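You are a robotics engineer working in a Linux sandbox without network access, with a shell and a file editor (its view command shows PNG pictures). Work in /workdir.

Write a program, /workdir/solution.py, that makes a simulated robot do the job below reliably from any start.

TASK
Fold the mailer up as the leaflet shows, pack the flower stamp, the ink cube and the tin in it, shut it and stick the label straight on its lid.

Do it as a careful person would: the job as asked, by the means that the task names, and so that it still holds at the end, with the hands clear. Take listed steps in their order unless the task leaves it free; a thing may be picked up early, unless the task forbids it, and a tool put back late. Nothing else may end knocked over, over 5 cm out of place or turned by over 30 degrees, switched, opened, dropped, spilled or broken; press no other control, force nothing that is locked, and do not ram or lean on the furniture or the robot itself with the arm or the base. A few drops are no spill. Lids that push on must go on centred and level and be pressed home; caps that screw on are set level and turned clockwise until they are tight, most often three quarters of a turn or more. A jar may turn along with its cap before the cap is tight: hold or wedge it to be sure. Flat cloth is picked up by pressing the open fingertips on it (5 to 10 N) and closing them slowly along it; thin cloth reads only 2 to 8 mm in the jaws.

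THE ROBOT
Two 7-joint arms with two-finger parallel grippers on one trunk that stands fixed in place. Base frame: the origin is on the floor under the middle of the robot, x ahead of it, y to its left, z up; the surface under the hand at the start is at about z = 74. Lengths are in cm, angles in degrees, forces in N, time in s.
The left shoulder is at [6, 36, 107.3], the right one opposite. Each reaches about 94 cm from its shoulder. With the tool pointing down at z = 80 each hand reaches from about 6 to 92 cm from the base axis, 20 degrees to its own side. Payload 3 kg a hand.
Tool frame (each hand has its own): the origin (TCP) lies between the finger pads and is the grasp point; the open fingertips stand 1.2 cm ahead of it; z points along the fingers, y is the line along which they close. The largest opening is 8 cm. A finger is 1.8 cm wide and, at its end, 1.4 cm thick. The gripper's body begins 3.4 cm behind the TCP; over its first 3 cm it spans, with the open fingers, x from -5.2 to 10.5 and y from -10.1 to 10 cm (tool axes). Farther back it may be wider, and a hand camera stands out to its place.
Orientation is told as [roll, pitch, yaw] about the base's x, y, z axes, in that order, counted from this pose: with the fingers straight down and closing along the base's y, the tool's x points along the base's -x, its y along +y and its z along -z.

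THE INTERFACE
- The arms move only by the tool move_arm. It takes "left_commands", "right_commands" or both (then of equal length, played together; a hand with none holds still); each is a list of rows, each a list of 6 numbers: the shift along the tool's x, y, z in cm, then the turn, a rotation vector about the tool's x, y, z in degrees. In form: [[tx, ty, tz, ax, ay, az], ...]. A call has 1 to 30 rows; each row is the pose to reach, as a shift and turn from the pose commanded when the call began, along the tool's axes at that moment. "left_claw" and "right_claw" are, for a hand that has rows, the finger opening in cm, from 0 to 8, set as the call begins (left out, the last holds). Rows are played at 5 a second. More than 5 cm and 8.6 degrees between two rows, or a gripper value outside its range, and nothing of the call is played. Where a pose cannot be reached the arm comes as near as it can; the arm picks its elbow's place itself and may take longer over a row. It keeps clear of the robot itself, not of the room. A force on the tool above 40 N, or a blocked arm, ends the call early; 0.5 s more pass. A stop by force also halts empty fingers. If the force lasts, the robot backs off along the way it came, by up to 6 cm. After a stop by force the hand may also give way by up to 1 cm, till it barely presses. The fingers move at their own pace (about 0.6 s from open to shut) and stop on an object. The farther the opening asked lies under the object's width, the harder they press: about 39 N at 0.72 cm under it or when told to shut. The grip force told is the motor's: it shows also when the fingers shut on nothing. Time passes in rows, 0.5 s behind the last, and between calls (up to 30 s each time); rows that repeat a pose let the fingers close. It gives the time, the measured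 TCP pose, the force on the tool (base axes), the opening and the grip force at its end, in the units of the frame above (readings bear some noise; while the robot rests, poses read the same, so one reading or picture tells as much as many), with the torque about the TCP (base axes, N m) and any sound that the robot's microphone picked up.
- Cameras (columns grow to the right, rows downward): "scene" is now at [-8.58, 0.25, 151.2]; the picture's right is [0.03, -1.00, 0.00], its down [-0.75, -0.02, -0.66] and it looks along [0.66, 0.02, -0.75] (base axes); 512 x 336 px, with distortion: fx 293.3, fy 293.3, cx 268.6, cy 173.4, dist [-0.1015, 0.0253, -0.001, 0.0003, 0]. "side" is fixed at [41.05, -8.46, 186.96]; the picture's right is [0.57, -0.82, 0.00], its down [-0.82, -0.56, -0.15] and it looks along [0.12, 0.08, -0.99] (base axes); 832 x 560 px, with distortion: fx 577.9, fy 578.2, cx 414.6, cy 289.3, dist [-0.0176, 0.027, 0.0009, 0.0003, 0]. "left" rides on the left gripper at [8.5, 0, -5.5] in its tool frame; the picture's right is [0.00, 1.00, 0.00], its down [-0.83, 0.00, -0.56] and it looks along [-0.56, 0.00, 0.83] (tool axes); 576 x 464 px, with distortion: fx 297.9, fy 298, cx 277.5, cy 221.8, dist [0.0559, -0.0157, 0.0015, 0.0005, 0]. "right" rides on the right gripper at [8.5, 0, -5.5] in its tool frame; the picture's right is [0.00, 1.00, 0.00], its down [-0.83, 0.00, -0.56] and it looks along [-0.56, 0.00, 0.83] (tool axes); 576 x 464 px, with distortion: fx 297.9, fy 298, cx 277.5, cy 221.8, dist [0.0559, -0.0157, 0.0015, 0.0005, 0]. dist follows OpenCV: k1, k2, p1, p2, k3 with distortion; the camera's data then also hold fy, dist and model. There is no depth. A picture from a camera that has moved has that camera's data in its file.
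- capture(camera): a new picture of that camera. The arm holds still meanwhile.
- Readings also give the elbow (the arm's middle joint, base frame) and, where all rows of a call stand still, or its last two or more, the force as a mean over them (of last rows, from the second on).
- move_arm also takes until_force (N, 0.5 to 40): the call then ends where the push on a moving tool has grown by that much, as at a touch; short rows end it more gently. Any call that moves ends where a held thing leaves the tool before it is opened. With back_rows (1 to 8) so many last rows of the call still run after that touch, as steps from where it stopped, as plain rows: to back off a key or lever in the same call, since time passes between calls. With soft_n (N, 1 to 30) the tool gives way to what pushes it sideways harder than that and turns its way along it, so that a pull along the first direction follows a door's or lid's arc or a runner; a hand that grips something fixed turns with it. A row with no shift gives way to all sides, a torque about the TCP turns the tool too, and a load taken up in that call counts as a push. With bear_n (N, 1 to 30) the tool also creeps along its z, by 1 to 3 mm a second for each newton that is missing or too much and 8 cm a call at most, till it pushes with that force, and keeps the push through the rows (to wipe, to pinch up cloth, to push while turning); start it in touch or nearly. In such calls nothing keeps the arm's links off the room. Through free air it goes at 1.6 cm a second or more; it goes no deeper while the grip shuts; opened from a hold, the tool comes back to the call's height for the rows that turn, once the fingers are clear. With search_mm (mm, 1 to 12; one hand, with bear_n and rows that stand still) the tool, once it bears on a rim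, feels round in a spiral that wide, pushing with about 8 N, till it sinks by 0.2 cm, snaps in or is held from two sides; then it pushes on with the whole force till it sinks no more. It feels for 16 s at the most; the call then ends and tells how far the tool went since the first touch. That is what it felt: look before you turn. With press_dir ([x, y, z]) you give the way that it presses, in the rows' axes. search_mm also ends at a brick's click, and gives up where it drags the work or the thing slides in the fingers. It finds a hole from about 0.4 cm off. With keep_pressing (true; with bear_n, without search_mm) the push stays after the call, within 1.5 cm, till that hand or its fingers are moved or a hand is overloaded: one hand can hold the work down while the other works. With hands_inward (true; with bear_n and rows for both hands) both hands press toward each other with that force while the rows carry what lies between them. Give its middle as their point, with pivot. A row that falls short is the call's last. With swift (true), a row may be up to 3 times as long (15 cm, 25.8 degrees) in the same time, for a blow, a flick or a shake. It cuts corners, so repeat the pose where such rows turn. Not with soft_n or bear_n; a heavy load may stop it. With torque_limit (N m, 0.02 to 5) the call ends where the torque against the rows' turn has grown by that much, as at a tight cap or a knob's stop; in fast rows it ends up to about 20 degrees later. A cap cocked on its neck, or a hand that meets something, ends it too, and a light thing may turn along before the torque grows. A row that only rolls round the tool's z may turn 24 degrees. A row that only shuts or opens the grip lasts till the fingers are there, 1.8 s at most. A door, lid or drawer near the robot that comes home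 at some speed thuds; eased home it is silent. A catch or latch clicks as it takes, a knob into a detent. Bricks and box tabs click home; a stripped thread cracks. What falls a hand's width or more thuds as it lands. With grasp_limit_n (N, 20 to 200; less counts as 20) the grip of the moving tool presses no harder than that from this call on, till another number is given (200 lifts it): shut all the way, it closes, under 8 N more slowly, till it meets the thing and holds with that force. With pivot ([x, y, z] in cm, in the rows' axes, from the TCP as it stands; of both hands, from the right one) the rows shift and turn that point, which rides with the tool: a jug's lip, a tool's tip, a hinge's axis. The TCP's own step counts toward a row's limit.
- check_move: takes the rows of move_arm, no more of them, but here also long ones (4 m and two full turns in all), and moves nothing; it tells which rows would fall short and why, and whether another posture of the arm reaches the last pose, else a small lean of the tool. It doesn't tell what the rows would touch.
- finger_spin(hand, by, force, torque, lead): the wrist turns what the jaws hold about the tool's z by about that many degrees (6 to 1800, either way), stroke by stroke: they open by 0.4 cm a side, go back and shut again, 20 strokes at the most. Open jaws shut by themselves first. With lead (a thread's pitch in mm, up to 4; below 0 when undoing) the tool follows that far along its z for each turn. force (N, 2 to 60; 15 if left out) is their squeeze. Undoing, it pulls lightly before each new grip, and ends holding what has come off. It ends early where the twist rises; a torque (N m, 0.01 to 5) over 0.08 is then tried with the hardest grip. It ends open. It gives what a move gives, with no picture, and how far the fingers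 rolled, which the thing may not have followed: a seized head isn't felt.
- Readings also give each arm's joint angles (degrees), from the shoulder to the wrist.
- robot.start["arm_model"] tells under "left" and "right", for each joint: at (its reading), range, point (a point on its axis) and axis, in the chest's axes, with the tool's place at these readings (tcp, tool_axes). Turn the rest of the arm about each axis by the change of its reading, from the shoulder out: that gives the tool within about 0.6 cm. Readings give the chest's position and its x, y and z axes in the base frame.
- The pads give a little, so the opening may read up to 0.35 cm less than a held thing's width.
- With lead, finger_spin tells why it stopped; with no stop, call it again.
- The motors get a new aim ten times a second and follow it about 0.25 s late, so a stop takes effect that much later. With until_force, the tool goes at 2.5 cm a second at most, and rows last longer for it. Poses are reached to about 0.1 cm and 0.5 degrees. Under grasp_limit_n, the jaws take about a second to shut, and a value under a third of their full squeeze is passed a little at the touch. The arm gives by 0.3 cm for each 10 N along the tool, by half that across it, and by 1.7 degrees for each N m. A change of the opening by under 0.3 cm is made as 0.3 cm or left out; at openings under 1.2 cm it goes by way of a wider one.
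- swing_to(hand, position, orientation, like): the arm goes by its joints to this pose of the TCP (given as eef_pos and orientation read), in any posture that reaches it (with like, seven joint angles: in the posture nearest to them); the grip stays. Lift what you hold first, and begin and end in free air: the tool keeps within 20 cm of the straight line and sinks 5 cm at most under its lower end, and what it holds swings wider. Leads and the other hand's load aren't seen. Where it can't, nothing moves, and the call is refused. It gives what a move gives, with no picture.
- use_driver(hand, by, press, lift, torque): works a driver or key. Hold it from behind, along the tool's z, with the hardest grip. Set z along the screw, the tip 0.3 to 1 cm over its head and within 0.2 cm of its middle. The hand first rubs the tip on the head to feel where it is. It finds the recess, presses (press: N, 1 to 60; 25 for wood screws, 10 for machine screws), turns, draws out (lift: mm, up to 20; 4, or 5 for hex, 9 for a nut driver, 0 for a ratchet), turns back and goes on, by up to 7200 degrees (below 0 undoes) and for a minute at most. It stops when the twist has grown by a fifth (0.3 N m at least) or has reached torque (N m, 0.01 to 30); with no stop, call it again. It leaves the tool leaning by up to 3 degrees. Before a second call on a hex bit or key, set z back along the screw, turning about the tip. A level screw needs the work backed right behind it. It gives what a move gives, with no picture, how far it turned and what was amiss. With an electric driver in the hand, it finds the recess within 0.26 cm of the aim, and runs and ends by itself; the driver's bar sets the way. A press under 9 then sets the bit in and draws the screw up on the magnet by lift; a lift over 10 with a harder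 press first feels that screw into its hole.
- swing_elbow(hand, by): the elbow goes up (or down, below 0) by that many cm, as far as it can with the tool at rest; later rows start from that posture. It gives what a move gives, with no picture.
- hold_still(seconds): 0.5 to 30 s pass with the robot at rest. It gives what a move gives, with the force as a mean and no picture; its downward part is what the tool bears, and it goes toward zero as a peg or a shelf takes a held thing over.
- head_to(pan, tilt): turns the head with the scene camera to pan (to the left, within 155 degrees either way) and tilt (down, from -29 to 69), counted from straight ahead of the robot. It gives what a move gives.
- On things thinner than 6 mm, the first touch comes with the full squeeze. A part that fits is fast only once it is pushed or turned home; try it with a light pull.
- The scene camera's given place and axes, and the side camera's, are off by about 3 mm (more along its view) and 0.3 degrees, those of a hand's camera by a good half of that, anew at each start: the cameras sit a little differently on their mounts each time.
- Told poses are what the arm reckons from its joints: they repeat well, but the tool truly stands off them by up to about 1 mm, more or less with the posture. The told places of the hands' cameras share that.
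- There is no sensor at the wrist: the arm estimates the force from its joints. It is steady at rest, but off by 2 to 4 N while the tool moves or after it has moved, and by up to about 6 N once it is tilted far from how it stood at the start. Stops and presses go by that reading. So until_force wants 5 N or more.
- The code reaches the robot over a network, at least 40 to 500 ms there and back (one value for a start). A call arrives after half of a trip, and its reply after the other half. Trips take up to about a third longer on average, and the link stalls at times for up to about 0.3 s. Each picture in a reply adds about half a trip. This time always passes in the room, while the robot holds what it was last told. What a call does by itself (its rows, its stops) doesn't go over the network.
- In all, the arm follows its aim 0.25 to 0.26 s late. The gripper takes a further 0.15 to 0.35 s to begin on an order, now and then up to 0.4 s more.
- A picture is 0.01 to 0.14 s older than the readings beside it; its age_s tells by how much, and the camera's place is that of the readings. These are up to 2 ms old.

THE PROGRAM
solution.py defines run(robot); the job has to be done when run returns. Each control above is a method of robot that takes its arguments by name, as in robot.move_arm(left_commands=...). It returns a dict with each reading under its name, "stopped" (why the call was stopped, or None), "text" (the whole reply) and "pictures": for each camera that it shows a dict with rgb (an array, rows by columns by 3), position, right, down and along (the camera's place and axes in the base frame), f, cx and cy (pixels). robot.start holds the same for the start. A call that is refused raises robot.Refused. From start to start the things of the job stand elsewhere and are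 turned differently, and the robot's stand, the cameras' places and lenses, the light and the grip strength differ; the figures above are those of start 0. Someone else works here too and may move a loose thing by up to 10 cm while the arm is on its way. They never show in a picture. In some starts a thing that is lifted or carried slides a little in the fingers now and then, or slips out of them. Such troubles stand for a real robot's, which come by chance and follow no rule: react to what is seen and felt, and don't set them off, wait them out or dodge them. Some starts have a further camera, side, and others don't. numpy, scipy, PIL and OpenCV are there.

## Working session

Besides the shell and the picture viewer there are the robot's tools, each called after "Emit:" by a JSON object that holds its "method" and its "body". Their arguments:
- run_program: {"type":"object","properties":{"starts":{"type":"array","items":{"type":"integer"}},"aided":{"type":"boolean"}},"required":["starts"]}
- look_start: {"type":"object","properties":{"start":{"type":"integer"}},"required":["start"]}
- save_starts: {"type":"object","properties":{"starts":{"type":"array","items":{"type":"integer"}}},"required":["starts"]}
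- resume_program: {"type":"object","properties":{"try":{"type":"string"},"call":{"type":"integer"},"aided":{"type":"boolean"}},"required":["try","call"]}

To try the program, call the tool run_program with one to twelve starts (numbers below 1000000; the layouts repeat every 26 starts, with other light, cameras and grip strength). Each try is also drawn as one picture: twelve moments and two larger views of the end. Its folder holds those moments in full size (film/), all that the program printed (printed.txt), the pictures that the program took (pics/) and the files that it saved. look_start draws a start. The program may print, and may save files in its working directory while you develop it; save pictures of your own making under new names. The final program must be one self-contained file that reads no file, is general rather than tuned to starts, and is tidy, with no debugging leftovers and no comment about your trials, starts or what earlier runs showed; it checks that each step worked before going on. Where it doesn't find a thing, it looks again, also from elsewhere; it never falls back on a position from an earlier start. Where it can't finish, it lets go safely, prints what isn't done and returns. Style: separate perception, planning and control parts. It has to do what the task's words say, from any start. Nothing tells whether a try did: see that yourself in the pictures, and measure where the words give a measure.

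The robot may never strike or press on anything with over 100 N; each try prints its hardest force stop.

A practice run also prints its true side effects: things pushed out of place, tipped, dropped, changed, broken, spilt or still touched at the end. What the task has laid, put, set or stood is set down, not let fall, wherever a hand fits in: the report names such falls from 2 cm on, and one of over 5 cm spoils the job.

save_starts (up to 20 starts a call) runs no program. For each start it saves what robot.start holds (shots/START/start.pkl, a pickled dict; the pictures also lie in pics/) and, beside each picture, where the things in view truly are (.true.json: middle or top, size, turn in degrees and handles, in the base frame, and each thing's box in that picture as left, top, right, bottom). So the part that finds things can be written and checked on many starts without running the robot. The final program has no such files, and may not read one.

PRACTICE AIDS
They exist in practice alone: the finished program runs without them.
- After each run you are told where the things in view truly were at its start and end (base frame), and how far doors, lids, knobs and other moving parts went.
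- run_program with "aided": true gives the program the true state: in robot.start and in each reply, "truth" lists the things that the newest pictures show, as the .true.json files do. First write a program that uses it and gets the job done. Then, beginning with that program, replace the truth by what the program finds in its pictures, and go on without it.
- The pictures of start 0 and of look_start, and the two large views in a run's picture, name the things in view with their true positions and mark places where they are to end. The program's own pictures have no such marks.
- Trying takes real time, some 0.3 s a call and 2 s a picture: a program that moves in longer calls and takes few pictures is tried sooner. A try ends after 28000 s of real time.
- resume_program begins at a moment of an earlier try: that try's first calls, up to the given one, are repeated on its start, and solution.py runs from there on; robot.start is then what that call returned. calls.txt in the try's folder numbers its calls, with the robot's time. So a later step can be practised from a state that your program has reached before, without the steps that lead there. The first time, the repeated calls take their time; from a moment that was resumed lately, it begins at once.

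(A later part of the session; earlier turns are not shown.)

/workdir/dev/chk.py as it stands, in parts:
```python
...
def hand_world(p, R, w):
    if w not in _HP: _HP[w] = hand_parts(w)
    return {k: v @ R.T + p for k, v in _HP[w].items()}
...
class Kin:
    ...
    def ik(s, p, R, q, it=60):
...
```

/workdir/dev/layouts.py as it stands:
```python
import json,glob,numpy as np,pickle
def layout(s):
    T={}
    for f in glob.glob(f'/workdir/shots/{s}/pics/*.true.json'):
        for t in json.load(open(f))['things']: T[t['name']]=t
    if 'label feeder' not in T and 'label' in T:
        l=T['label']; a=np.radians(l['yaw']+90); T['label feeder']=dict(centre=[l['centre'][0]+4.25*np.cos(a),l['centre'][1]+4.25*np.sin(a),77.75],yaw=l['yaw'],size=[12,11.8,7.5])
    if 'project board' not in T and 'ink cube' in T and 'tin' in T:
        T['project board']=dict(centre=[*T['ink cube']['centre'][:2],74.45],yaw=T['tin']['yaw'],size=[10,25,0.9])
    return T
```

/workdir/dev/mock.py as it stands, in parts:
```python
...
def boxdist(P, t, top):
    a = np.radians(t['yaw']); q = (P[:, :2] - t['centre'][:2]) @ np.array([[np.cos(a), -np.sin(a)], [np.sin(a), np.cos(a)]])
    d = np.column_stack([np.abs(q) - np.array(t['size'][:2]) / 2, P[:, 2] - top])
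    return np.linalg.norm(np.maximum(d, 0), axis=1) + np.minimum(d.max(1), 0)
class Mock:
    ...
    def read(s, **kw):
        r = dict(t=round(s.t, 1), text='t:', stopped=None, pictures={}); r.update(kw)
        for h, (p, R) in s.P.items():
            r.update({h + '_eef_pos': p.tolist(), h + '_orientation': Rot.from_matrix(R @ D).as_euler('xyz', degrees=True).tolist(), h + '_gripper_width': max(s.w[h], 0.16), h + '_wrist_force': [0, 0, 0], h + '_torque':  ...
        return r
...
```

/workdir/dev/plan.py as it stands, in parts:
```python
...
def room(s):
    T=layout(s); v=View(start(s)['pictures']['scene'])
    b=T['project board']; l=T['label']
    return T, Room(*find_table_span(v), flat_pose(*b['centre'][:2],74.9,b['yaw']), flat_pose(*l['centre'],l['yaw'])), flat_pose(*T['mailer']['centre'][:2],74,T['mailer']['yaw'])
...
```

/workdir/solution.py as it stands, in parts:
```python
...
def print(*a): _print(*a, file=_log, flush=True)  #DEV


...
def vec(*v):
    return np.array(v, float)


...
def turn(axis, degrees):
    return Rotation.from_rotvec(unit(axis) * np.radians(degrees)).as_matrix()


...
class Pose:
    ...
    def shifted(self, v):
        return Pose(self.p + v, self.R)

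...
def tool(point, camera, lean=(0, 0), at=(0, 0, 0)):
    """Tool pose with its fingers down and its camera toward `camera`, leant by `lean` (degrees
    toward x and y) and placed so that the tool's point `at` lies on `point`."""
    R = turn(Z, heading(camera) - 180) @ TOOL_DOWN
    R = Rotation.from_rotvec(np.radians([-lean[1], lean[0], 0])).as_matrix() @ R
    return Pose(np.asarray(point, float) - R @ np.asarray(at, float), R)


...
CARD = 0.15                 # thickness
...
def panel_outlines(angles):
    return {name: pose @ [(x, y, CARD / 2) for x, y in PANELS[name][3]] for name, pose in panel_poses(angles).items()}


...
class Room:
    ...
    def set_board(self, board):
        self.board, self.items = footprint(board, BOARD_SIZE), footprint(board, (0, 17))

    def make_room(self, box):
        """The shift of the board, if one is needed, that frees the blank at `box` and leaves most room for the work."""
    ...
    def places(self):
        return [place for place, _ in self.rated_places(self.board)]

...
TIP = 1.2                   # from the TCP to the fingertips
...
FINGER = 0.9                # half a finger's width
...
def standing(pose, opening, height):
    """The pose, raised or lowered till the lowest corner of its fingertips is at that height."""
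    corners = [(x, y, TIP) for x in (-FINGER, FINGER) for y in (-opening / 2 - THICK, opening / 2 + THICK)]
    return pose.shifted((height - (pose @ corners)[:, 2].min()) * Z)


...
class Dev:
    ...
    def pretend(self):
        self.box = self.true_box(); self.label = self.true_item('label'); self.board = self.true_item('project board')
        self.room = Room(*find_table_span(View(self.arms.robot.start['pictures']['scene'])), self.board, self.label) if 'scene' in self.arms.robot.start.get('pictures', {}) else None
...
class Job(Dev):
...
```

```bash
cd /workdir; ls dev; cat dev/runmock.py; sed -n 1,140p dev/mock.py
```

```text
cam.py
chk.py
e1.py
e2.py
e3.py
e4.py
e5.py
e6.py
grid.py
help.py
lab_ik.py
lab_ik2.py
labmock.py
layouts.py
lib0.py
mis.py
mock.py
model.py
pc.py
plan.py
plan2.py
q.py
runmock.py
see.py
show.py
stats.py
sweep.py
import sys, os; sys.path.insert(0, '/workdir/dev'); os.chdir('/workdir/tmp')
from mock import Mock
from multiprocessing import Pool
def one(n):
    g = {}; exec(open('/workdir/solution.py').read().replace("open('log.txt', 'w')", "__import__('sys').stdout"), g)
    m = Mock(n); g['run'](m); return f"{n} ({m.T['mailer']['yaw']:.0f}) t={m.t:.0f} " + m.summary(float(os.environ.get('LIM', 2)))
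if __name__ == '__main__':
    for r in Pool(2).imap(one, [int(a) for a in sys.argv[1:]] or range(26)): print(r)
"""kinematic stand-in for the robot: reach, arm against arm, hands against the room"""
import sys, os, numpy as np
sys.path.insert(0, '/workdir/dev')
from layouts import layout
from chk import Kin, hand_world, _S, cKDTree, Rot, poly_dist
import pickle
D = np.diag([-1., 1, -1])
def boxdist(P, t, top):
    a = np.radians(t['yaw']); q = (P[:, :2] - t['centre'][:2]) @ np.array([[np.cos(a), -np.sin(a)], [np.sin(a), np.cos(a)]])
    d = np.column_stack([np.abs(q) - np.array(t['size'][:2]) / 2, P[:, 2] - top])
    return np.linalg.norm(np.maximum(d, 0), axis=1) + np.minimum(d.max(1), 0)
class Mock:
    class Refused(Exception): pass
    def __init__(s, n):
        s.start = pickle.load(open(f'/workdir/shots/{n}/start.pkl', 'rb')); s.T = layout(n); s.t = 0; s.tag = ''; s.worst = {}; s.panels = None
        s.K = {h: Kin(s.start['arm_model'][h]) for h in ('left', 'right')}; s.q = {h: s.K[h].at.copy() for h in s.K}
        s.P = {h: (np.array(s.start[h + '_eef_pos']), Rot.from_euler('xyz', s.start[h + '_orientation'], degrees=True).as_matrix() @ D) for h in s.K}
        s.w = {h: 8.0 for h in s.K}; s.cache = {}
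    def note(s, what, v):
        k = (s.tag, what); s.worst[k] = min(s.worst.get(k, 1e9), v)
    def read(s, **kw):
        r = dict(t=round(s.t, 1), text='t:', stopped=None, pictures={}); r.update(kw)
        for h, (p, R) in s.P.items():
            r.update({h + '_eef_pos': p.tolist(), h + '_orientation': Rot.from_matrix(R @ D).as_euler('xyz', degrees=True).tolist(), h + '_gripper_width': max(s.w[h], 0.16), h + '_wrist_force': [0, 0, 0], h + '_torque': [0, 0, 0], h + '_finger_force': 25, h + '_joint angles': s.q[h].tolist()})
        return r
    def check(s, moved):
        for h in s.K:
            if h in moved or h not in s.cache:
                s.q[h], e = s.K[h].ik(*s.P[h], s.q[h], it=14)
                s.note(h[0] + '.reach', -e + 3 if e > 0.3 else 9); m = np.minimum(s.q[h] - s.K[h].rng[:, 0], s.K[h].rng[:, 1] - s.q[h]); s.note(f'{h[0]}.j{m.argmin() + 1}', m.min() / 2)
                parts = hand_world(*s.P[h], round(s.w[h] * 2) / 2); A = np.vstack([v[::3] for v in parts.values()]); S = s.K[h].spheres(s.q[h]); s.cache[h] = (A, S, cKDTree(A))
                B = np.vstack([v for k, v in parts.items() if k != 'finger']); s.note(h[0] + '.table', B[:, 2].min() - 74 + 1); s.note(h[0] + '.tip', (parts['finger'][:, 2].min() - 74) * 10 + 3)
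                for n, top in (('label feeder', 81.6), ('project board', 76.7)):
                    if n in s.T: s.note(h[0] + '.' + n.split()[1], min(boxdist(A, s.T[n], top).min(), (boxdist(S[:, :3], s.T[n], top) - S[:, 3]).min()))
        j = getattr(s, 'job', None)
        if j and j.box is not None and os.environ.get('PANELS') and 'left outer' in j.angles:
            key = (j.box.p.tobytes(), repr(j.angles))
            if s.panels is None or s.panels[0] != key:
                pts = []
                for o in s.outlines(j.box, j.angles):
                    for a, b in zip(o, np.roll(o, -1, 0)): pts += [np.linspace(a + (b - a) * t, o.mean(0), 14) for t in np.linspace(0, 1, int(np.linalg.norm(b - a) / 0.5) + 2)]
                s.panels = (key, cKDTree(np.vstack(pts)))
            for h in moved:
                parts = hand_world(*s.P[h], round(s.w[h] * 2) / 2); S = s.cache[h][1]
                s.note(h[0] + '.CARD', min(s.panels[1].query(np.vstack([v for k, v in parts.items() if k != 'finger']), distance_upper_bound=2)[0].min(), (s.panels[1].query(S[:, :3])[0] - S[:, 3]).min() + 1))
        (A, S, TA), (B, U, TB) = s.cache['left'], s.cache['right']
        s.note('arms', min((np.linalg.norm(S[:, None, :3] - U[None, :, :3], axis=2) - S[:, None, 3] - U[None, :, 3]).min(), (TA.query(U[:, :3])[0] - U[:, 3]).min(), (TB.query(S[:, :3])[0] - S[:, 3]).min()))
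        s.note('hands', TA.query(B, distance_upper_bound=4)[0].min() + 1)
    def move_arm(s, until_force=None, **kw):
        rows = {h: kw[h + '_commands'] for h in s.K if h + '_commands' in kw}; P0 = dict(s.P)
        for h in rows: s.w[h] = kw.get(h + '_claw', s.w[h])
        for n in ('tin', 'ink cube', 'flower stamp'):
            for h in rows:
                if kw.get(h + '_claw') == 0 and np.linalg.norm(s.P[h][0] - s.T[n]['centre']) < 1.6: s.w[h] = s.T[n]['size'][0]
        if kw.get('bear_n') == 9 and 'left' in rows:
            d = P0['left'][1] @ np.array(rows['left'][-1][:3])
            for n in ('project board', 'tin', 'ink cube', 'flower stamp'): s.T[n]['centre'] = list(np.add(s.T[n]['centre'], d))
        for k in range(len(next(iter(rows.values())))):
            for h in rows:
                r = np.array(rows[h][k]); p, R = P0[h]; new = (p + R @ r[:3], R @ Rot.from_rotvec(r[3:], degrees=True).as_matrix())
                assert np.linalg.norm(new[0] - s.P[h][0]) <= 5 and np.degrees(Rot.from_matrix(new[1].T @ s.P[h][1]).magnitude()) <= 8.6, (s.tag, 'row too long')
                s.P[h] = new; low = hand_world(*new, round(s.w[h] * 2) / 2)['finger'][:, 2].min()
                if until_force and low < 74.05:
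                    s.P[h] = (new[0] + [0, 0, 74.05 - low], new[1]); s.check(rows); s.t += 1
                    return s.read(stopped='touch', text='t: as was asked')
            s.t += 0.2; s.check(rows)
        s.t += 0.7
        return s.read(stopped='touch', text='t: as was asked') if until_force and until_force < 9 else s.read()
    def swing_to(s, hand, position, orientation, like):
        s.P[hand] = (np.array(position), Rot.from_euler('xyz', orientation, degrees=True).as_matrix() @ D); q = np.array(like, float)
        s.K[hand].home = q; s.q[hand], e = s.K[hand].ik(*s.P[hand], q); s.t += 4; s.check([hand])
        return s.read()
    def swing_elbow(s, hand, by): return s.read()
    def hold_still(s, seconds): s.t += seconds + 0.2; return s.read()
    def summary(s, lim=2.0):
        return '; '.join(f'{t}:{w} {v:.1f}' for (t, w), v in s.worst.items() if v < lim and 'tip' not in w and not ('board' in w and (t in ('hover', 'gripped', '') or 'board slid' in t)) and not ('feeder' in w and t in ('swung', 'at label') and v > 0.5))
```

```bash
cd /workdir; grep -n -A28 "^def hand_pts\|^def hand_model\|^def hand_local\|^def hand(" dev/chk.py | head -60; grep -n "^def \|^class " dev/chk.py; for s in 44 40; do echo "=== $s"; W=190 ./L2 062 $s "inner up" | grep -vE "off |swung|elbow|squeeze|mismatch" | sed -E 's/ q=.*//' | head -16; done
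```

```text
6:def _boxpts(x, y, z, d=0.4):
12:def hand_parts(w):
22:def hand_world(p, R, w):
25:def poly_dist(P, poly):
34:class Kin:
62:def report(tag, hands, polys, centres=((40, 0), (56, -8)), lim=1.0, Q={}):
=== 44
358 inner up: f~85 b~83 (44.0,-2.6,0.1 -89 0) Li=67 Lfe=92 | l p=[-18.48  -0.95   9.76] F=[-0.  -0.6  0.8] w=0.0 H=22
   >> 366.5 c136 ['stopped in row 2 (right hand):  40 N ; ']
371 pinched: f~83 b~83 (44.0,-1.9,0.1 -89 0) Lt=3 Li=94 Lfe=92 | l p=[-15.57  -0.97   5.49] F=[-8.8 -0.3  1.2] w=0.3 H=20
374 30: f~83 (44.0,-1.9,0.1 -89 0) Lo=26 Lt=3 Li=74 Lfe=92 | l p=[-14.2   -1.01   8.34] F=[-9.3 -2.   2.4] w=0.33 H=20
376 60: f~83 (44.0,-1.9,0.1 -89 0) Lo=58 Li=51 Lfe=92 | l p=[-11.12  -1.03  10.88] F=[-7.5 -3.2  7.6] w=0.36 H=20
380 88: f~83 (44.0,-1.9,0.1 -89 0) Lt=-4 Li=24 Lfe=101 Lbe=96 | l p=[-7.36 -1.03 11.83] F=[-3.2 -4.4 10.2] w=0.27 H=20
384 opened: f~83 (44.0,-1.9,0.1 -89 0) Lo=62 Li=52 Lfe=92 | l p=[-7.54 -1.02 11.92] F=[-1.3 -1.1 -0.5] w=4.86 H=20
386 free: f~83 b~83 (44.0,-1.9,0.1 -89 0) Lo=50 Li=52 Lfe=92 | l p=[-17.47  -1.    13.29] F=[-1.4  1.5  1.9] w=4.83 H=20
390 raised 45: f~83 (44.0,-1.9,0.1 -89 0) Lo=81 Lt=6 Li=93 Lfe=92 | l p=[-11.31  -1.04   6.28] F=[-0.8  3.6  2.2] w=4.86 H=20
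392 raised 90: (44.0,-1.9,0.2 -89 0) F=79 Lo=98 Lt=2 Li=59 Lfe=126 Lbe=123 | l p=[-7.6  -1.05  7.8 ] F=[-4.3  3.1  2.5] w=4.86 H=21
395 upright: (44.0,-1.9,0.1 -89 0) F=78 Lo=99 Lt=10 Li=88 Lfe=126 Lbe=124 | l p=[-6.2  -0.96  6.68] F=[-5.9 -3.8 12.3] w=4.89 H=19
   >> 397.1 c149 ['stopped in row 3 (left hand):  43 N ; ']
   >> 401.0 c151 ['stopped in row 5 (left hand):  44 N ; ']
   >> 404.9 c153 ['stopped in row 5 (left hand):  42 N ; ']
['line 1628, in run', 'e 1, in <module>', 'line 1594, in left_half', 'line 1589, in side', 'line 1239, in roll_side', 'line 825, in go', 'line 641, in go', 'line 591, in move', "    raise Tr
== end call 153
=== 40
276 inner up: f~81 b~87 (47.1,-3.9,0.1 -88 0) Li=66 | l p=[-18.22  -1.07   9.79] F=[-2.2 -0.6 -0.7] w=0.0 H=22
   >> 281.5 c122 ['stopped in row 2 (right hand):  60 N ; ']
285 pinched: f~81 b~83 (47.1,-3.1,0.1 -88 0) Lt=2 Li=94 | l p=[-15.55  -1.02   5.54] F=[-8.   1.4  0.6] w=0.29 H=22
287 30: f~83 (47.0,-3.1,0.1 -88 0) Lo=26 Lt=3 Li=74 | l p=[-14.17  -1.06   8.4 ] F=[-11.3   0.2  -0.5] w=0.34 H=22
289 60: f~81 (47.1,-3.1,0.1 -88 0) Lo=59 Li=51 | l p=[-11.07  -1.03  10.95] F=[-8.9 -0.8  8.3] w=0.36 H=22
293 88: f~81 (47.1,-3.1,0.1 -88 0) Lt=-3 Li=24 Lfe=98 Lbe=95 | l p=[-7.28 -1.02 11.85] F=[-2.5  0.6  9.9] w=0.29 H=22
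296 opened: f~81 (47.1,-3.1,0.1 -88 0) Lo=62 Li=53 | l p=[-7.43 -0.97 11.97] F=[-0.4  1.2 -0.1] w=4.79 H=22
298 free: f~81 b~83 (47.1,-3.1,0.1 -88 0) Lo=49 Li=53 | l p=[-17.44  -1.05  13.31] F=[0.5 0.5 0.1] w=4.79 H=19
302 raised 45: f~81 (47.1,-3.1,0.1 -88 0) Lo=81 Lt=5 | l p=[-11.22  -1.     6.32] F=[-1.3 -0.6 -2.9] w=5.09 H=20
304 raised 90: (47.1,-3.1,0.2 -88 0) F=79 Lo=98 Lt=2 Li=58 Lfe=126 Lbe=123 | l p=[-7.61 -0.98  7.83] F=[-2.4  1.5 -2.5] w=5.11 H=23
306 upright: (47.1,-3.1,0.1 -88 0) F=77 Lo=99 Lt=9 Li=88 Lfe=125 Lbe=123 | l p=[-6.12 -1.    6.66] F=[-6.3 -1.6  8.5] w=5.09 H=22
308 down: (47.1,-3.1,0.1 -88 0) F=77 Lo=99 Lt=13 Li=84 Lfe=128 Lbe=126 | l p=[-6.08 -0.97  6.52] F=[-9.9 -8.3 32.2] w=5.15 H=21
   >> 308.6 c136 ['stopped in row 1 (left hand):  48 N ; ']
   >> 311.1 c138 ['stopped in row 1 (left hand):  40 N ; ']
   >> 313.6 c140 ['stopped in row 1 (left hand):  46 N ; ']
['line 1628, in run', 'e 1, in <module>', 'line 1594, in left_half', 'line 1589, in side', 'line 1242, in roll_side', 'line 825, in go', 'line 641, in go', 'line 591, in move', "    raise Tr
```

```bash
cd /workdir; for s in 48 50 39 38 42; do echo "=== $s"; grep -E -B1 "^[0-9]+ pinched:.*Li|^[0-9]+ pinched:.*Ri" runs/062_start$s/log.txt | sed -E 's/ q=.*//' | cut -c1-190;  grep -E "^[0-9]+ (over|inner up):.*(Li|Ri)" runs/062_start$s/log.txt | sed -E 's/ q=.*//' | cut -c1-190; done; echo; W=190 ./L2 062 38 "== move_over" | grep -vE "off |swung|elbow|squeeze" | sed -E 's/ q=.*//' | head -36
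```

```text
=== 48
314 inner up: f~85 b~81 (52.2,-5.8,0.1 -89 0) Li=67 Lfe=90 | l p=[-18.02  -1.01   9.65] F=[-0.8  1.6 -1.3] w=0.0 H=22
322 pinched: f~85 b~81 (52.2,-5.7,0.1 -89 0) Lt=2 Li=88 Lfe=90 Lbe=89 | l p=[-15.25  -1.04   5.38] F=[-0.2  2.3  1.9] w=0.17 H=22
--
470 inner up: (50.6,1.1,0.1 -89 0) F=89 Lo=90 Lt=89 Li=91 Lfe=90 Lbe=90 Ri=65 | r p=[18.15 -0.98  9.8 ] F=[ 0.5 -0.6  2.2] w=0.0 H=20
477 pinched: (50.6,1.1,0.1 -89 0) Lo=90 Lt=89 Li=91 Lfe=90 Lbe=90 Ri=89 Rfe=93 Rbe=93 | r p=[15.21 -0.98  5.68] F=[ 1.8 -2.5  5.9] w=0.17 H=21
313 over: f~85 b~81 (52.2,-5.8,0.1 -89 0) Lo=4 Lt=10 Li=123 Lfe=90 Lbe=89 | l p=[-13.02  -1.03   5.19] F=[-2.4  2.   0.1] w=0.0 H=22
314 inner up: f~85 b~81 (52.2,-5.8,0.1 -89 0) Li=67 Lfe=90 | l p=[-18.02  -1.01   9.65] F=[-0.8  1.6 -1.3] w=0.0 H=22
468 over: (50.6,1.1,0.1 -89 0) Lo=90 Lt=89 Li=91 Lfe=90 Lbe=90 Ro=3 Rt=11 Ri=120 Rfe=93 Rbe=93 | r p=[13.1  -0.99  5.34] F=[ 1.6 -0.4  2.4] w=0.0 H=20
470 inner up: (50.6,1.1,0.1 -89 0) F=89 Lo=90 Lt=89 Li=91 Lfe=90 Lbe=90 Ri=65 | r p=[18.15 -0.98  9.8 ] F=[ 0.5 -0.6  2.2] w=0.0 H=20
=== 50
315 inner up: f~85 b~81 (46.3,-13.7,0.1 -90 0) Li=66 Lfe=91 | l p=[-18.17  -0.96   9.75] F=[ 0.4 -1.5  0.3] w=0.0 H=20
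321 pinched: f~85 b~81 (46.3,-13.7,0.1 -90 0) Li=89 Lfe=91 Lbe=89 | l p=[-15.2   -0.97   5.65] F=[-0.8 -0.7  5. ] w=0.15 H=20
--
495 inner up: (47.1,-0.4,0.1 -90 0) F=88 Lo=90 Lt=96 Li=84 Lfe=90 Lbe=90 Ri=65 | r p=[17.98 -1.06  9.84] F=[-0.6 -0.5 -0.3] w=0.0 H=22
500 pinched: (47.2,-0.4,0.1 -90 0) Lo=90 Lt=96 Li=84 Lfe=90 Lbe=90 Ri=89 Rfe=93 Rbe=91 | r p=[15.12 -1.04  5.61] F=[ 1.6 -4.1  5.5] w=0.15 H=22
314 over: f~85 b~81 (46.3,-13.7,0.1 -90 0) Lo=3 Lt=10 Li=122 Lfe=91 Lbe=89 | l p=[-13.2   -0.93   5.3 ] F=[-0.2 -2.2  2. ] w=0.0 H=20
315 inner up: f~85 b~81 (46.3,-13.7,0.1 -90 0) Li=66 Lfe=91 | l p=[-18.17  -0.96   9.75] F=[ 0.4 -1.5  0.3] w=0.0 H=20
494 over: (47.1,-0.4,0.1 -90 0) Lo=90 Lt=96 Li=84 Lfe=90 Lbe=90 Ro=4 Rt=11 Ri=120 Rfe=93 Rbe=91 | r p=[12.95 -1.03  5.35] F=[2.2 0.  1.5] w=0.0 H=22
495 inner up: (47.1,-0.4,0.1 -90 0) F=88 Lo=90 Lt=96 Li=84 Lfe=90 Lbe=90 Ri=65 | r p=[17.98 -1.06  9.84] F=[-0.6 -0.5 -0.3] w=0.0 H=22
=== 39
278 inner up: f~85 b~83 (42.9,6.4,0.1 -90 0) Li=66 Lfe=89 | l p=[-18.11  -1.01   9.73] F=[ 0.4 -0.4 -0.5] w=0.0 H=21
285 pinched: f~87 b~83 (42.9,6.4,0.1 -90 0) Li=89 Lfe=89 Lbe=88 | l p=[-15.11  -0.98   5.67] F=[ 0.7 -1.   7. ] w=0.16 H=21
--
415 inner up: (50.1,16.6,0.1 -89 0) F=89 Lo=90 Lt=90 Li=90 Lfe=90 Lbe=90 Ri=65 | r p=[18.17 -1.02  9.85] F=[ 1.1 -0.  -1.3] w=0.0 H=21
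422 pinched: (50.1,16.1,0.6 -89 3) Lo=90 Lt=90 Li=90 Lfe=90 Lbe=90 Ro=-12 Rt=4 Ri=97 Rfe=94 Rbe=92 | r p=[15.44 -0.96  5.47] F=[7.4 0.3 1.3] w=0.19 H=21
276 over: f~85 b~83 (42.9,6.4,0.1 -90 0) Lo=2 Lt=10 Li=121 Lfe=89 Lbe=88 | l p=[-13.01  -1.03   5.24] F=[-1.4  0.8  2.2] w=0.0 H=22
278 inner up: f~85 b~83 (42.9,6.4,0.1 -90 0) Li=66 Lfe=89 | l p=[-18.11  -1.01   9.73] F=[ 0.4 -0.4 -0.5] w=0.0 H=21
414 over: (50.1,16.6,0.1 -89 0) Lo=90 Lt=90 Li=90 Lfe=90 Lbe=90 Ro=5 Rt=11 Ri=120 Rfe=95 Rbe=92 | r p=[13.14 -0.97  5.46] F=[ 2.9 -1.5  0.7] w=0.0 H=21
415 inner up: (50.1,16.6,0.1 -89 0) F=89 Lo=90 Lt=90 Li=90 Lfe=90 Lbe=90 Ri=65 | r p=[18.17 -1.02  9.85] F=[ 1.1 -0.  -1.3] w=0.0 H=21
=== 38
287 inner up: f~83 b~85 (45.6,-2.8,0.1 -89 0) Li=66 Lfe=88 | l p=[-17.76  -1.05   9.68] F=[-1.8 -1.  -2. ] w=0.0 H=20
295 pinched: f~83 b~85 (45.6,-1.6,0.1 -89 0) Li=95 Lfe=88 Lbe=88 | l p=[-15.49  -1.     5.62] F=[-7.1  0.   5.3] w=0.2 H=21
286 over: f~83 b~85 (45.6,-2.8,0.1 -89 0) Lo=3 Lt=9 Li=122 Lfe=88 Lbe=89 | l p=[-12.83  -1.06   5.17] F=[-1.9 -2.5  0.1] w=0.0 H=20
287 inner up: f~83 b~85 (45.6,-2.8,0.1 -89 0) Li=66 Lfe=88 | l p=[-17.76  -1.05   9.68] F=[-1.8 -1.  -2. ] w=0.0 H=20
=== 42
334 inner up: f~75 b~57 (40.9,1.4,0.1 -73 0) Li=67 Lbe=13 | l p=[-18.17  -0.99   9.79] F=[ 0.1  0.1 -2.2] w=0.0 H=22
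340 pinched: f~72 b~61 (41.0,1.5,0.1 -72 0) Lt=2 Li=88 Lbe=13 | l p=[-15.26  -0.98   5.51] F=[ 0.1  0.3 -1.8] w=0.15 H=21
332 over: f~74 b~56 (40.9,1.4,0.2 -73 1) Lo=2 Lt=10 Li=124 Lbe=11 | l p=[-13.13  -0.97   5.31] F=[-1.3  0.1 -1.1] w=0.0 H=21
334 inner up: f~75 b~57 (40.9,1.4,0.1 -73 0) Li=67 Lbe=13 | l p=[-18.17  -0.99   9.79] F=[ 0.1  0.1 -2.2] w=0.0 H=22

== move_over call 167
384 wall taken: (45.7,-2.3,0.1 -89 0) F=87 B=87 | l p=[-8.27 -0.9   5.73] F=[ 0.4 -0.8 -1.9] w=0.58
388 slid: (45.0,8.4,0.1 -90 0) F=87 B=87 Lt=88 | l p=[-8.3  -0.97 11.82] F=[-0.1 -1.2 -0.4] w=4.0
   mismatch [0.08]
   look 12 err [-0.35  0.01] 0.8 F=93/87 B=99/87 lid=-41/0
397 wall held: (45.0,8.4,0.1 -90 0) F=87 B=87 Lt=88 | l p=[-8.2  -3.74  7.81] F=[-1.6 -4.4 19.2] w=0.0
== right_half call 176
401 at back ear: b~85 (45.0,8.4,0.1 -90 0) Lt=88 | r p=[13.91  4.71  3.05] F=[-1.2 -1.  -0.8] w=6.0 H=20
404 60 back ear: f~89 (45.0,8.4,0.1 -90 0) Lt=88 Rbe=60 | r p=[10.73 -0.09  3.92] F=[ 0.8  0.4 -0.8] w=6.0 H=20
413 deep back ear: (45.2,8.5,0.1 -89 0) F=87 B=86 lid=-4 Lt=88 Rbe=156 | r p=[2.31 2.17 4.01] F=[ 1.3 -1.3  1.4] w=6.0 H=22
416 back ear back: f~87 (45.2,8.5,0.2 -89 0) Lt=88 Rbe=92 | r p=[10.23 -0.21  4.01] F=[-0.7  1.8 -0.6] w=6.0 H=21
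421 at front ear: (45.2,8.5,0.1 -89 0) F=87 Lt=88 Rbe=92 | r p=[10.24 -6.4   4.01] F=[-1.1 -0.2 -0.7] w=6.0 H=20
423 60 front ear: (45.2,8.5,0.1 -89 0) F=88 Lt=88 Rfe=59 Rbe=92 | r p=[ 7.9  -2.    4.13] F=[ 0.7 -1.5 -0.8] w=6.0 H=20
432 deep front ear: (45.2,8.5,0.1 -89 0) F=88 B=87 Lt=88 Rfe=161 Rbe=92 | r p=[ 2.13 -2.69  4.25] F=[ 1.1  1.3 -0.6] w=6.0 H=20
434 front ear back: (45.2,8.5,0.1 -89 0) F=88 Lt=88 Rfe=94 Rbe=92 | r p=[ 7.57 -1.75  4.07] F=[-0.1 -0.4 -0.3] w=6.0 H=20
436 ears done: (45.2,8.5,0.1 -89 0) F=88 Lt=88 Rfe=94 Rbe=92
   mismatch [0.05]
   look 13 err [-0.13 -0.03] 0.8 F=93/88 B=87/87 lid=-37/-4/94/92
   >> 440.9 c192 ['stopped in row 12 (right hand):  40 N ; ']
   trouble a panel's edge was not felt
   mismatch [0.08]
   look 14 err [-0.65  0.06] -0.9 F=93/89 B=97/87 lid=-51/-1 Ri=3/0
   BAD LOOK
   trouble a panel's edge was not felt
   mismatch [0.08]
   look 15 err [-0.52 -0.1 ] -0.0 F=93/89 B=95/87 lid=-46/-1 Ri=2/0
   BAD LOOK
   trouble a panel's edge was not felt
   mismatch [0.07]
   look 16 err [-0.62 -0.46] 2.7 F=93/89 B=107/87 lid=-80/-1 Ri=-2/0
   BAD LOOK
   trouble a panel's edge was not felt
   mismatch [0.06]
   look 17 err [-0.43 -0.6 ] 3.6 F=93/89 B=103/87 lid=-83/-1 Ri=-11/0
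   BAD LOOK
   trouble a panel's edge was not felt
```

```bash
cd /workdir; W=190 ./L2 062 38 "ears done" | sed -n '/^436/,$p' | grep -vE "swung|elbow" | sed -E 's/ q=.*//' | head -24 | cut -c1-150; cat dev/show.py; cat dev/mis.py; python3 dev/show.py tmp/a.png 3 130 20 400 260 runs/062_start38/v12_scene.pkl runs/062_start38/v14_scene.pkl
```

```text
436 ears done: (45.2,8.5,0.1 -89 0) F=88 Lt=88 Rfe=94 Rbe=92
   mismatch [0.05]
   look 13 err [-0.13 -0.03] 0.8 F=93/88 B=87/87 lid=-37/-4/94/92
   >> 440.9 c192 ['stopped in row 12 (right hand):  40 N ; ']
   squeeze -0.25 h0.04 z0.08 P-0 Z1
   squeeze 0.00 h0.00 z0.02 P1 Z0
   squeeze 0.25 h0.01 z0.04 P1 Z0
   squeeze 0.50 h0.00 z0.02 P0 Z1
   squeeze 0.75 h0.01 z0.00 P-0 Z0
   squeeze 1.00 h0.04 z0.03 P-1 Z-0
   squeeze 1.25 h0.04 z0.03 P-1 Z-0
   squeeze 1.50 h0.04 z0.04 P-1 Z-1
   trouble a panel's edge was not felt
   mismatch [0.08]
   look 14 err [-0.65  0.06] -0.9 F=93/89 B=97/87 lid=-51/-1 Ri=3/0
   BAD LOOK
   squeeze -0.25 h0.04 z0.04 P-0 Z0
   squeeze 0.00 h0.03 z0.00 P-1 Z0
   squeeze 0.25 h0.06 z0.01 P-1 Z-0
   squeeze 0.50 h0.08 z0.04 P0 Z-1
   squeeze 0.75 h0.07 z0.05 P1 Z-1
   squeeze 1.00 h0.05 z0.02 P1 Z-1
   squeeze 1.25 h0.06 z0.07 P1 Z-1
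   squeeze 1.50 h0.02 z-0.02 P1 Z-0
import sys, pickle, numpy as np, cv2
# show.py out scale x0 y0 x1 y1 files...
out, k = sys.argv[1], float(sys.argv[2]); x0, y0, x1, y1 = map(int, sys.argv[3:7]); ims = []
for f in sys.argv[7:]:
    im = np.uint8(pickle.load(open(f, 'rb'))['pic']['rgb'])[y0:y1, x0:x1, ::-1] if f.endswith('pkl') else cv2.imread(f)[y0:y1, x0:x1]
    im = cv2.resize(im, None, fx=k, fy=k, interpolation=cv2.INTER_CUBIC if k > 1 else cv2.INTER_AREA); cv2.putText(im, f.split('/')[-1][:12], (3, 14), 0, 0.5, (0, 255, 255), 1); ims.append(im)
h, w = max(i.shape[0] for i in ims), max(i.shape[1] for i in ims); n = max(1, min(len(ims), 1400 // w))
ims = [np.pad(i, ((0, h - i.shape[0]), (0, w - i.shape[1]), (0, 0))) for i in ims] + [np.zeros((h, w, 3), np.uint8)] * (-len(ims) % n)
cv2.imwrite(out, np.vstack([np.hstack(ims[i:i + n]) for i in range(0, len(ims), n)]))
import sys, glob, pickle, os
os.chdir('/workdir/tmp'); g = {}
exec(open('/workdir/solution.py').read().replace("open('log.txt', 'w')", "__import__('sys').stdout"), g); globals().update({k: v for k, v in g.items() if k != 'print'})
for run in sys.argv[1:]:
    out = []
    for f in sorted(glob.glob(f'/workdir/runs/{run}/v*_scene.pkl')):
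        d = pickle.load(open(f, 'rb')); T = things(d)
        if d['box'] is None or 'mailer' not in T: continue
        v = View(d['pic'], Pose(*d['correction'])); m = T['mailer']; box = flat_pose(*m['centre'][:2], 74, m['yaw'])
        a = {**d['angles'], **d['true_angles'], **{NAMES[n[7:]]: t['now'] for n, t in T.items() if n[7:] in NAMES}}
        o = Outline(v, box); out.append(f"{f[-13:-10]}:{o.mismatch(mailer_outlines(box, a)):.2f}/{o.mismatch(mailer_outlines(box.shifted(vec(0,2,0)), a)):.2f}")
    print(run, ' '.join(out))
```

View /workdir/tmp/a.png

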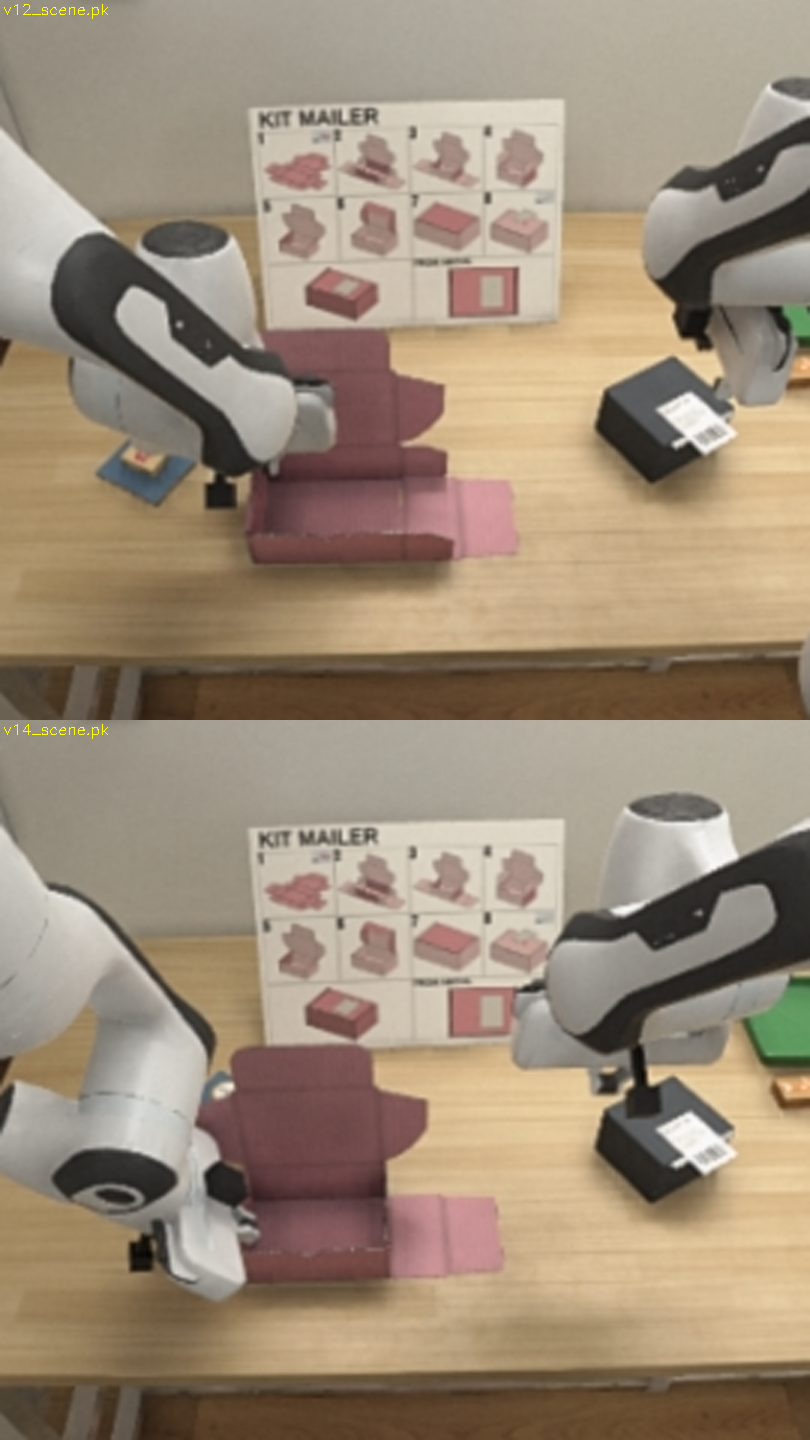

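```bash
cd /workdir; sed -n 6,24p dev/chk.py; sed -n 34,61p dev/chk.py; cat > tmp/r.py <<'E'
import sys,os; sys.path.insert(0,'/workdir/dev'); os.chdir('/workdir/tmp')
from layouts import layout
from mock import *
g={}; exec(open('/workdir/solution.py').read().replace("open('log.txt', 'w')", "__import__('sys').stdout"), g); tool=g['tool']; vec=g['vec']
for n in range(26):
    L=layout(n); d=[round(float(np.hypot(L[k]['centre'][0]-6,L[k]['centre'][1]-36)),1) for k in ('tin','ink cube','flower stamp')]
    if min(d)<42 or max(d)>64: print(n,d,[L[k]['centre'][:2] for k in ('tin','ink cube','flower stamp')])
m=Mock(0); K=m.K['left']; print(K.rng.tolist())
for z in (75.6,79,86):
  for d in (34,32,30,28,26,24):
    out=[]
    for lean in (0,5,10,15,20,25):
        P=tool((6+d,36,z),vec(-0.8,0.6,0),(lean,0),at=(0,0,1.2)); q,e=K.ik(P.p,P.R,K.at.copy(),it=80)
        out.append(f'{e:.1f}/{np.minimum(q-K.rng[:,0],K.rng[:,1]-q).min():.0f}')
    print(z,d,out)
E
OMP_NUM_THREADS=1 python3 tmp/r.py
```

```text
def _boxpts(x, y, z, d=0.4):
    g = [np.linspace(a, b, max(2, int(abs(b - a) / d) + 2)) for a, b in (x, y, z)]
    P = np.array(np.meshgrid(*g, indexing='ij')).reshape(3, -1).T
    on = np.zeros(len(P), bool)
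    for k, (a, b) in enumerate((x, y, z)): on |= (P[:, k] == a) | (P[:, k] == b)
    return P[on]
def hand_parts(w):
    F = []
    for s in (1, -1):
        p = _boxpts((-.9, .9), (0, 1), (-3.4, 1.2), 0.2); p[:, 1] *= np.interp(p[:, 2], [-3.4, -2.2, -0.3, 1.2], [2.6, 2.6, 1.5, 1.4]); p[:, 0] *= np.interp(p[:, 2], [-3.4, -0.3, 1.2], [1.17, 1.0, 1.0]); p[:, 1] = s * (p[:, 1] + w / 2); F.append(p)
    B = _boxpts((-1, 1), (-10.1, 10.1), (-10.5, -3.4), 0.2); B[:, 0] *= np.interp(abs(B[:, 1]), [0, 3, 10.1], [3.15, 3.1, 2.1]) * np.interp(B[:, 2], [-7, -3.4], [1, 0.7])
    C = _boxpts((-1.1, 1.1), (-1.8, 1.8), (-1.1, 1.1)) @ Rot.from_euler('y', -34, degrees=True).as_matrix().T + [9.3, 0, -6.7]
    C = np.vstack([C, np.linspace([3, 0, -9.6], [8.5, 0, -7.3], 10)])
    a = np.linspace(0, 6.28, 40); FL = np.array([[4.5 * np.cos(t), 4.5 * np.sin(t), z] for t in a for z in np.arange(-26, -10.5, 0.7)])
    return dict(finger=np.vstack(F), body=B[::3], block=_boxpts((-5.2, -3), (-2.2, 2.2), (-7.9, -3.8)), cam=C, flange=FL, plug=_boxpts((-1, 1), (-10, -4), (-12.6, -10.5)))
_HP = {}
def hand_world(p, R, w):
    if w not in _HP: _HP[w] = hand_parts(w)
    return {k: v @ R.T + p for k, v in _HP[w].items()}
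class Kin:
    def __init__(s, m):
        s.at = np.array(m['at']); s.rng = np.array(m['range']); s.pt = np.array(m['point']) + [0, 0, 107.3]; s.ax = np.array(m['axis']); s.ax /= np.linalg.norm(s.ax, axis=1)[:, None]
        s.side = -np.sign(s.pt[0][1]) * np.sign(s.ax[5][1]); s.tcp = np.array(m['tcp']) + [0, 0, 107.3]; s.R = np.array(m['tool_axes']).T
    def fk(s, q):
        R = np.eye(3); t = np.zeros(3); pts = []; axs = []
        for p, a, d in zip(s.pt, s.ax, np.radians(q - s.at)):
            pts.append(R @ p + t); axs.append(R @ a)
            K = np.array([[0, -a[2], a[1]], [a[2], 0, -a[0]], [-a[1], a[0], 0]]); r = np.eye(3) + np.sin(d) * K + (1 - np.cos(d)) * K @ K
            t = R @ (p - r @ p) + t; R = R @ r
        return R @ s.tcp + t, R @ s.R, np.array(pts), np.array(axs)
    def ik(s, p, R, q, it=60):
        q = np.array(q, float); mid = getattr(s, 'home', np.array([0, 0, 0, 110, 0, 70, -45.])); wt = np.array([.3, .3, 1, .3, .5, .5, .05])
        for i in range(it):
            p0, R0_, pts, axs = s.fk(q)
            e = np.r_[p - p0, 30 * Rot.from_matrix(R @ R0_.T).as_rotvec()]
            J = np.vstack([np.cross(axs, p0 - pts).T, 30 * axs.T]); Ji = J.T @ np.linalg.inv(J @ J.T + 2 * np.eye(6))
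            n = np.linalg.norm(e); dq = Ji @ (e * min(1, 8 / (n + 1e-9)))
            if i < it - 8: dq += (np.eye(7) - Ji @ J) @ (np.radians(mid - q) * wt * 0.3)
            q = np.clip(q + np.degrees(dq), s.rng[:, 0], s.rng[:, 1])
        return q, n
    def spheres(s, q):
        p, R, pts, axs = s.fk(q); top = p - R[:, 2] * 20.7
        seg = [(pts[1], pts[2], 7), (pts[2], pts[3], 7), (pts[3], pts[4], 6.5), (pts[4], top, 5.5), (pts[4], pts[4] + axs[5] * s.side * 8, 5), (pts[4] + axs[5] * s.side * 8, pts[4] + axs[5] * s.side * 8 + (pts[3] - pts[4]) * 0.4, 3.5)]
        return np.vstack([np.column_stack([np.linspace(a, b, 12), np.full(12, r)]) for a, b, r in seg])
_S = pickle.load(open('/workdir/shots/4/start.pkl', 'rb'))
KIN = {h: Kin(_S['arm_model'][h]) for h in ('left', 'right')}
MA = np.array([[0, 1., 0], [-1, 0, 0], [0, 0, 1]])
2 [54.2, 46.7, 39.6] [[60.1, 38.7], [52.7, 35.0], [45.3, 31.3]]
7 [47.9, 42.0, 37.0] [[53.5, 30.1], [48.0, 36.3], [42.4, 42.5]]
8 [52.8, 44.9, 37.2] [[57.6, 24.8], [49.3, 24.0], [41.0, 23.3]]
9 [30.2, 38.0, 45.9] [[35.7, 30.6], [43.8, 32.5], [51.9, 34.4]]
10 [49.7, 58.0, 66.3] [[55.7, 37.2], [64.0, 37.0], [72.3, 36.8]]
11 [64.6, 57.4, 50.6] [[69.0, 21.8], [61.0, 19.5], [53.0, 17.3]]
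13 [48.2, 40.6, 33.0] [[54.0, 40.8], [46.0, 42.7], [37.9, 44.6]]
14 [48.9, 41.5, 34.5] [[54.8, 32.3], [47.0, 29.4], [39.2, 26.6]]
15 [61.0, 64.4, 68.7] [[66.0, 25.2], [70.3, 32.4], [74.6, 39.5]]
16 [36.0, 38.4, 42.2] [[42.0, 34.5], [43.8, 42.6], [45.6, 50.7]]
17 [67.6, 60.7, 54.3] [[72.6, 47.6], [66.4, 42.0], [60.3, 36.4]]
19 [26.2, 34.5, 42.8] [[31.6, 30.6], [39.5, 27.9], [47.4, 25.3]]
20 [52.0, 44.9, 38.5] [[57.6, 42.6], [50.9, 37.6], [44.3, 32.6]]
21 [50.0, 58.1, 66.1] [[55.3, 27.8], [63.6, 28.7], [71.8, 29.5]]
23 [37.3, 37.5, 39.6] [[40.7, 49.6], [43.1, 41.7], [45.5, 33.8]]
24 [37.9, 40.1, 43.8] [[43.5, 30.5], [43.7, 22.2], [43.8, 13.9]]
25 [39.5, 46.4, 53.6] [[44.9, 29.0], [52.3, 32.8], [59.6, 36.7]]
[[-164.0, 164.0], [-99.0, 99.0], [-164.0, 164.0], [6.0, 174.0], [-164.0, 164.0], [-33.0, 179.0], [-209.0, 119.0]]
75.6 34 ['0.0/10', '0.0/13', '0.0/16', '0.0/20', '0.0/23', '0.0/27']
75.6 32 ['0.0/7', '0.0/10', '0.0/13', '0.0/16', '0.0/20', '0.0/23']
75.6 30 ['0.0/4', '0.0/6', '0.0/9', '0.0/13', '0.0/16', '0.0/20']
75.6 28 ['0.0/1', '0.0/3', '0.0/6', '0.0/9', '0.0/13', '0.0/16']
75.6 26 ['3.1/0', '0.1/0', '0.0/3', '0.0/6', '0.0/9', '0.0/13']
75.6 24 ['7.1/0', '4.0/0', '0.6/0', '0.0/3', '0.0/6', '0.0/9']
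79 34 ['0.0/8', '0.0/11', '0.0/15', '0.0/18', '0.0/22', '0.0/26']
79 32 ['0.0/5', '0.0/8', '0.0/11', '0.0/15', '0.0/18', '0.0/22']
79 30 ['0.0/2', '0.0/5', '0.0/8', '0.0/11', '0.0/15', '0.0/18']
79 28 ['2.2/0', '0.0/1', '0.0/4', '0.0/8', '0.0/11', '0.0/15']
79 26 ['6.5/0', '2.7/0', '0.0/1', '0.0/4', '0.0/8', '0.0/11']
79 24 ['11.3/0', '7.1/0', '3.1/0', '0.0/1', '0.0/4', '0.0/8']
86 34 ['0.0/7', '0.0/10', '0.0/14', '0.0/18', '0.0/21', '0.0/25']
86 32 ['0.0/3', '0.0/7', '0.0/10', '0.0/14', '0.0/18', '0.0/22']
86 30 ['0.1/0', '0.0/3', '0.0/7', '0.0/11', '0.0/14', '0.0/18']
86 28 ['4.4/0', '0.2/0', '0.0/3', '0.0/7', '0.0/11', '0.0/14']
86 26 ['9.1/0', '4.4/0', '0.1/0', '0.0/4', '0.0/7', '0.0/11']
86 24 ['14.6/0', '9.1/0', '4.3/0', '0.0/0', '0.0/4', '0.0/7']
```

```bash
cd /workdir; ./build all; cat > tmp/r.py <<'E'
import sys,os,itertools; sys.path.insert(0,'/workdir/dev'); os.chdir('/workdir/tmp')
from layouts import layout
from mock import *
g={}; exec(open('/workdir/solution.py').read().replace("open('log.txt', 'w')", "__import__('sys').stdout"), g); globals().update({k:v for k,v in g.items() if k!='print'})
pts=[]
for F,B in ((78,78),(90,92)):
  for name,o in panel_outlines({'front':F,'back':B}).items():
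    if 'front' in name or 'back' in name or 'wing' in name or name=='lid':
        for a,b in zip(o,np.roll(o,-1,0)): pts+=[np.linspace(a+(b-a)*t,o.mean(0),14) for t in np.linspace(0,1,int(np.linalg.norm(b-a)/0.3)+2)]
tree=cKDTree(np.vstack(pts))
boxes={}
for n in (19,16,23,7,13,9,14,20,1):
    m=Mock(n); j=Job(m); j.pretend(); sh=j.room.make_room(j.box); j.board=j.board.shifted(sh); j.room.set_board(j.board)
    boxes[n]=(j.room.places()[0], m.T['label feeder']); print(n, boxes[n][0].p, j.room.costs, j.room.edge)
for a,x,y,lean,w in [(0,18.5,-1,12,5.5)]+list(itertools.product((25,35,45,55),(18.5,),(-1,0.5),(6,12),(5,))):
    out=turn(Z,-a)@X
    hold=standing(tool((x,y,0),out,lean*out[:2],at=(FINGER,0,TIP)),w,CARD)
    A=np.vstack(list(hand_world(hold.p,hold.R,w).values()))
    A=np.vstack([A+[0,0,h] for h in (0,4,8,12)])
    c=tree.query(A)[0].min()
    print(a,x,y,lean,w,'card %.1f'%c,' '.join('%5.1f'%min(boxdist(b.shifted(vec(dx,0,0))@A,T,81.6).min() for dx in (0,2)) for b,T in boxes.values()))
E
OMP_NUM_THREADS=1 python3 tmp/r.py
```

```text
19 [41.  0. 74.] (np.float64(9.686420358657681), np.float64(0.4225)) 23.0
16 [41.5  6.5 74. ] (np.float64(10.267065954288777), np.float64(4.596102280558993)) 23.5
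23 [42.  9. 74.] (np.float64(8.83187359062634), np.float64(6.04055726646616)) 23.5
7 [41.5  1.  74. ] (np.float64(0.5650248527974882), np.float64(1.4697105568322517)) 24.0
13 [43.5 10.  74. ] (np.float64(1.8163117055741158), np.float64(6.999670255733445)) 28.0
9 [45.  2. 74.] (np.float64(0.2814166826934263), np.float64(1.2699611395314676)) 27.5
14 [45.  -4.5 74. ] (np.float64(0.042499999999999996), np.float64(0.15854618307163937)) 29.0
20 [42.5 -1.5 74. ] (np.float64(0.27834222940600584), np.float64(0.8806823335039374)) 28.5
1 [46.   2.5 74. ] (np.float64(0.3025), np.float64(1.1025)) 39.0
0 18.5 -1 12 5.5 card 3.0  -0.1  -2.2   2.6   1.9   3.8   2.7   2.5   3.0   3.3
25 18.5 -1 6 5 card 0.4   2.9  -1.1   0.3   0.9   2.0   0.1   1.5   3.2   2.5
25 18.5 -1 12 5 card 0.8   2.6  -1.5  -0.2   0.1   2.0  -0.5   0.7   3.3   2.5
25 18.5 0.5 6 5 card 0.1   1.8  -1.1   0.7   1.3   0.8  -0.1   1.9   1.9   1.1
25 18.5 0.5 12 5 card 0.6   1.5  -1.6  -0.1   0.4   0.7  -0.7   1.1   1.9   1.1
35 18.5 -1 6 5 card 0.0   2.3  -1.9  -0.5  -0.3   2.1  -1.0   0.5   3.1   2.4
35 18.5 -1 12 5 card 0.2   1.8  -2.2  -1.1  -0.7   2.1  -1.4  -0.1   3.2   2.4
35 18.5 0.5 6 5 card 0.1   1.9  -2.1  -0.6  -0.2   0.9  -1.1   0.4   1.7   1.2
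35 18.5 0.5 12 5 card 0.1   1.4  -2.4  -0.9  -0.7   0.9  -1.5  -0.3   1.8   1.2
45 18.5 -1 6 5 card 0.1   1.6  -2.4  -1.1  -1.3   1.9  -1.7  -0.5   3.2   2.5
45 18.5 -1 12 5 card 0.1   1.2  -2.6  -1.1  -1.3   2.2  -1.7  -0.5   3.5   3.0
45 18.5 0.5 6 5 card 0.0   1.2  -2.9  -1.4  -1.0   0.8  -2.0  -0.4   1.8   1.1
45 18.5 0.5 12 5 card 0.0   0.8  -3.0  -1.8  -1.4   0.8  -2.3  -0.8   2.1   1.5
55 18.5 -1 6 5 card 0.0   1.2  -2.7  -1.1  -1.1   2.4  -1.7  -0.4   3.7   3.6
55 18.5 -1 12 5 card 0.1   0.9  -2.9  -1.1  -1.2   2.8  -1.7  -0.4   4.0   4.2
55 18.5 0.5 6 5 card 0.0   0.8  -2.9  -1.7  -1.8   1.0  -2.3  -1.1   2.3   2.1
55 18.5 0.5 12 5 card 0.1   0.5  -3.1  -1.7  -1.8   1.4  -2.3  -1.1   2.6   2.7
```

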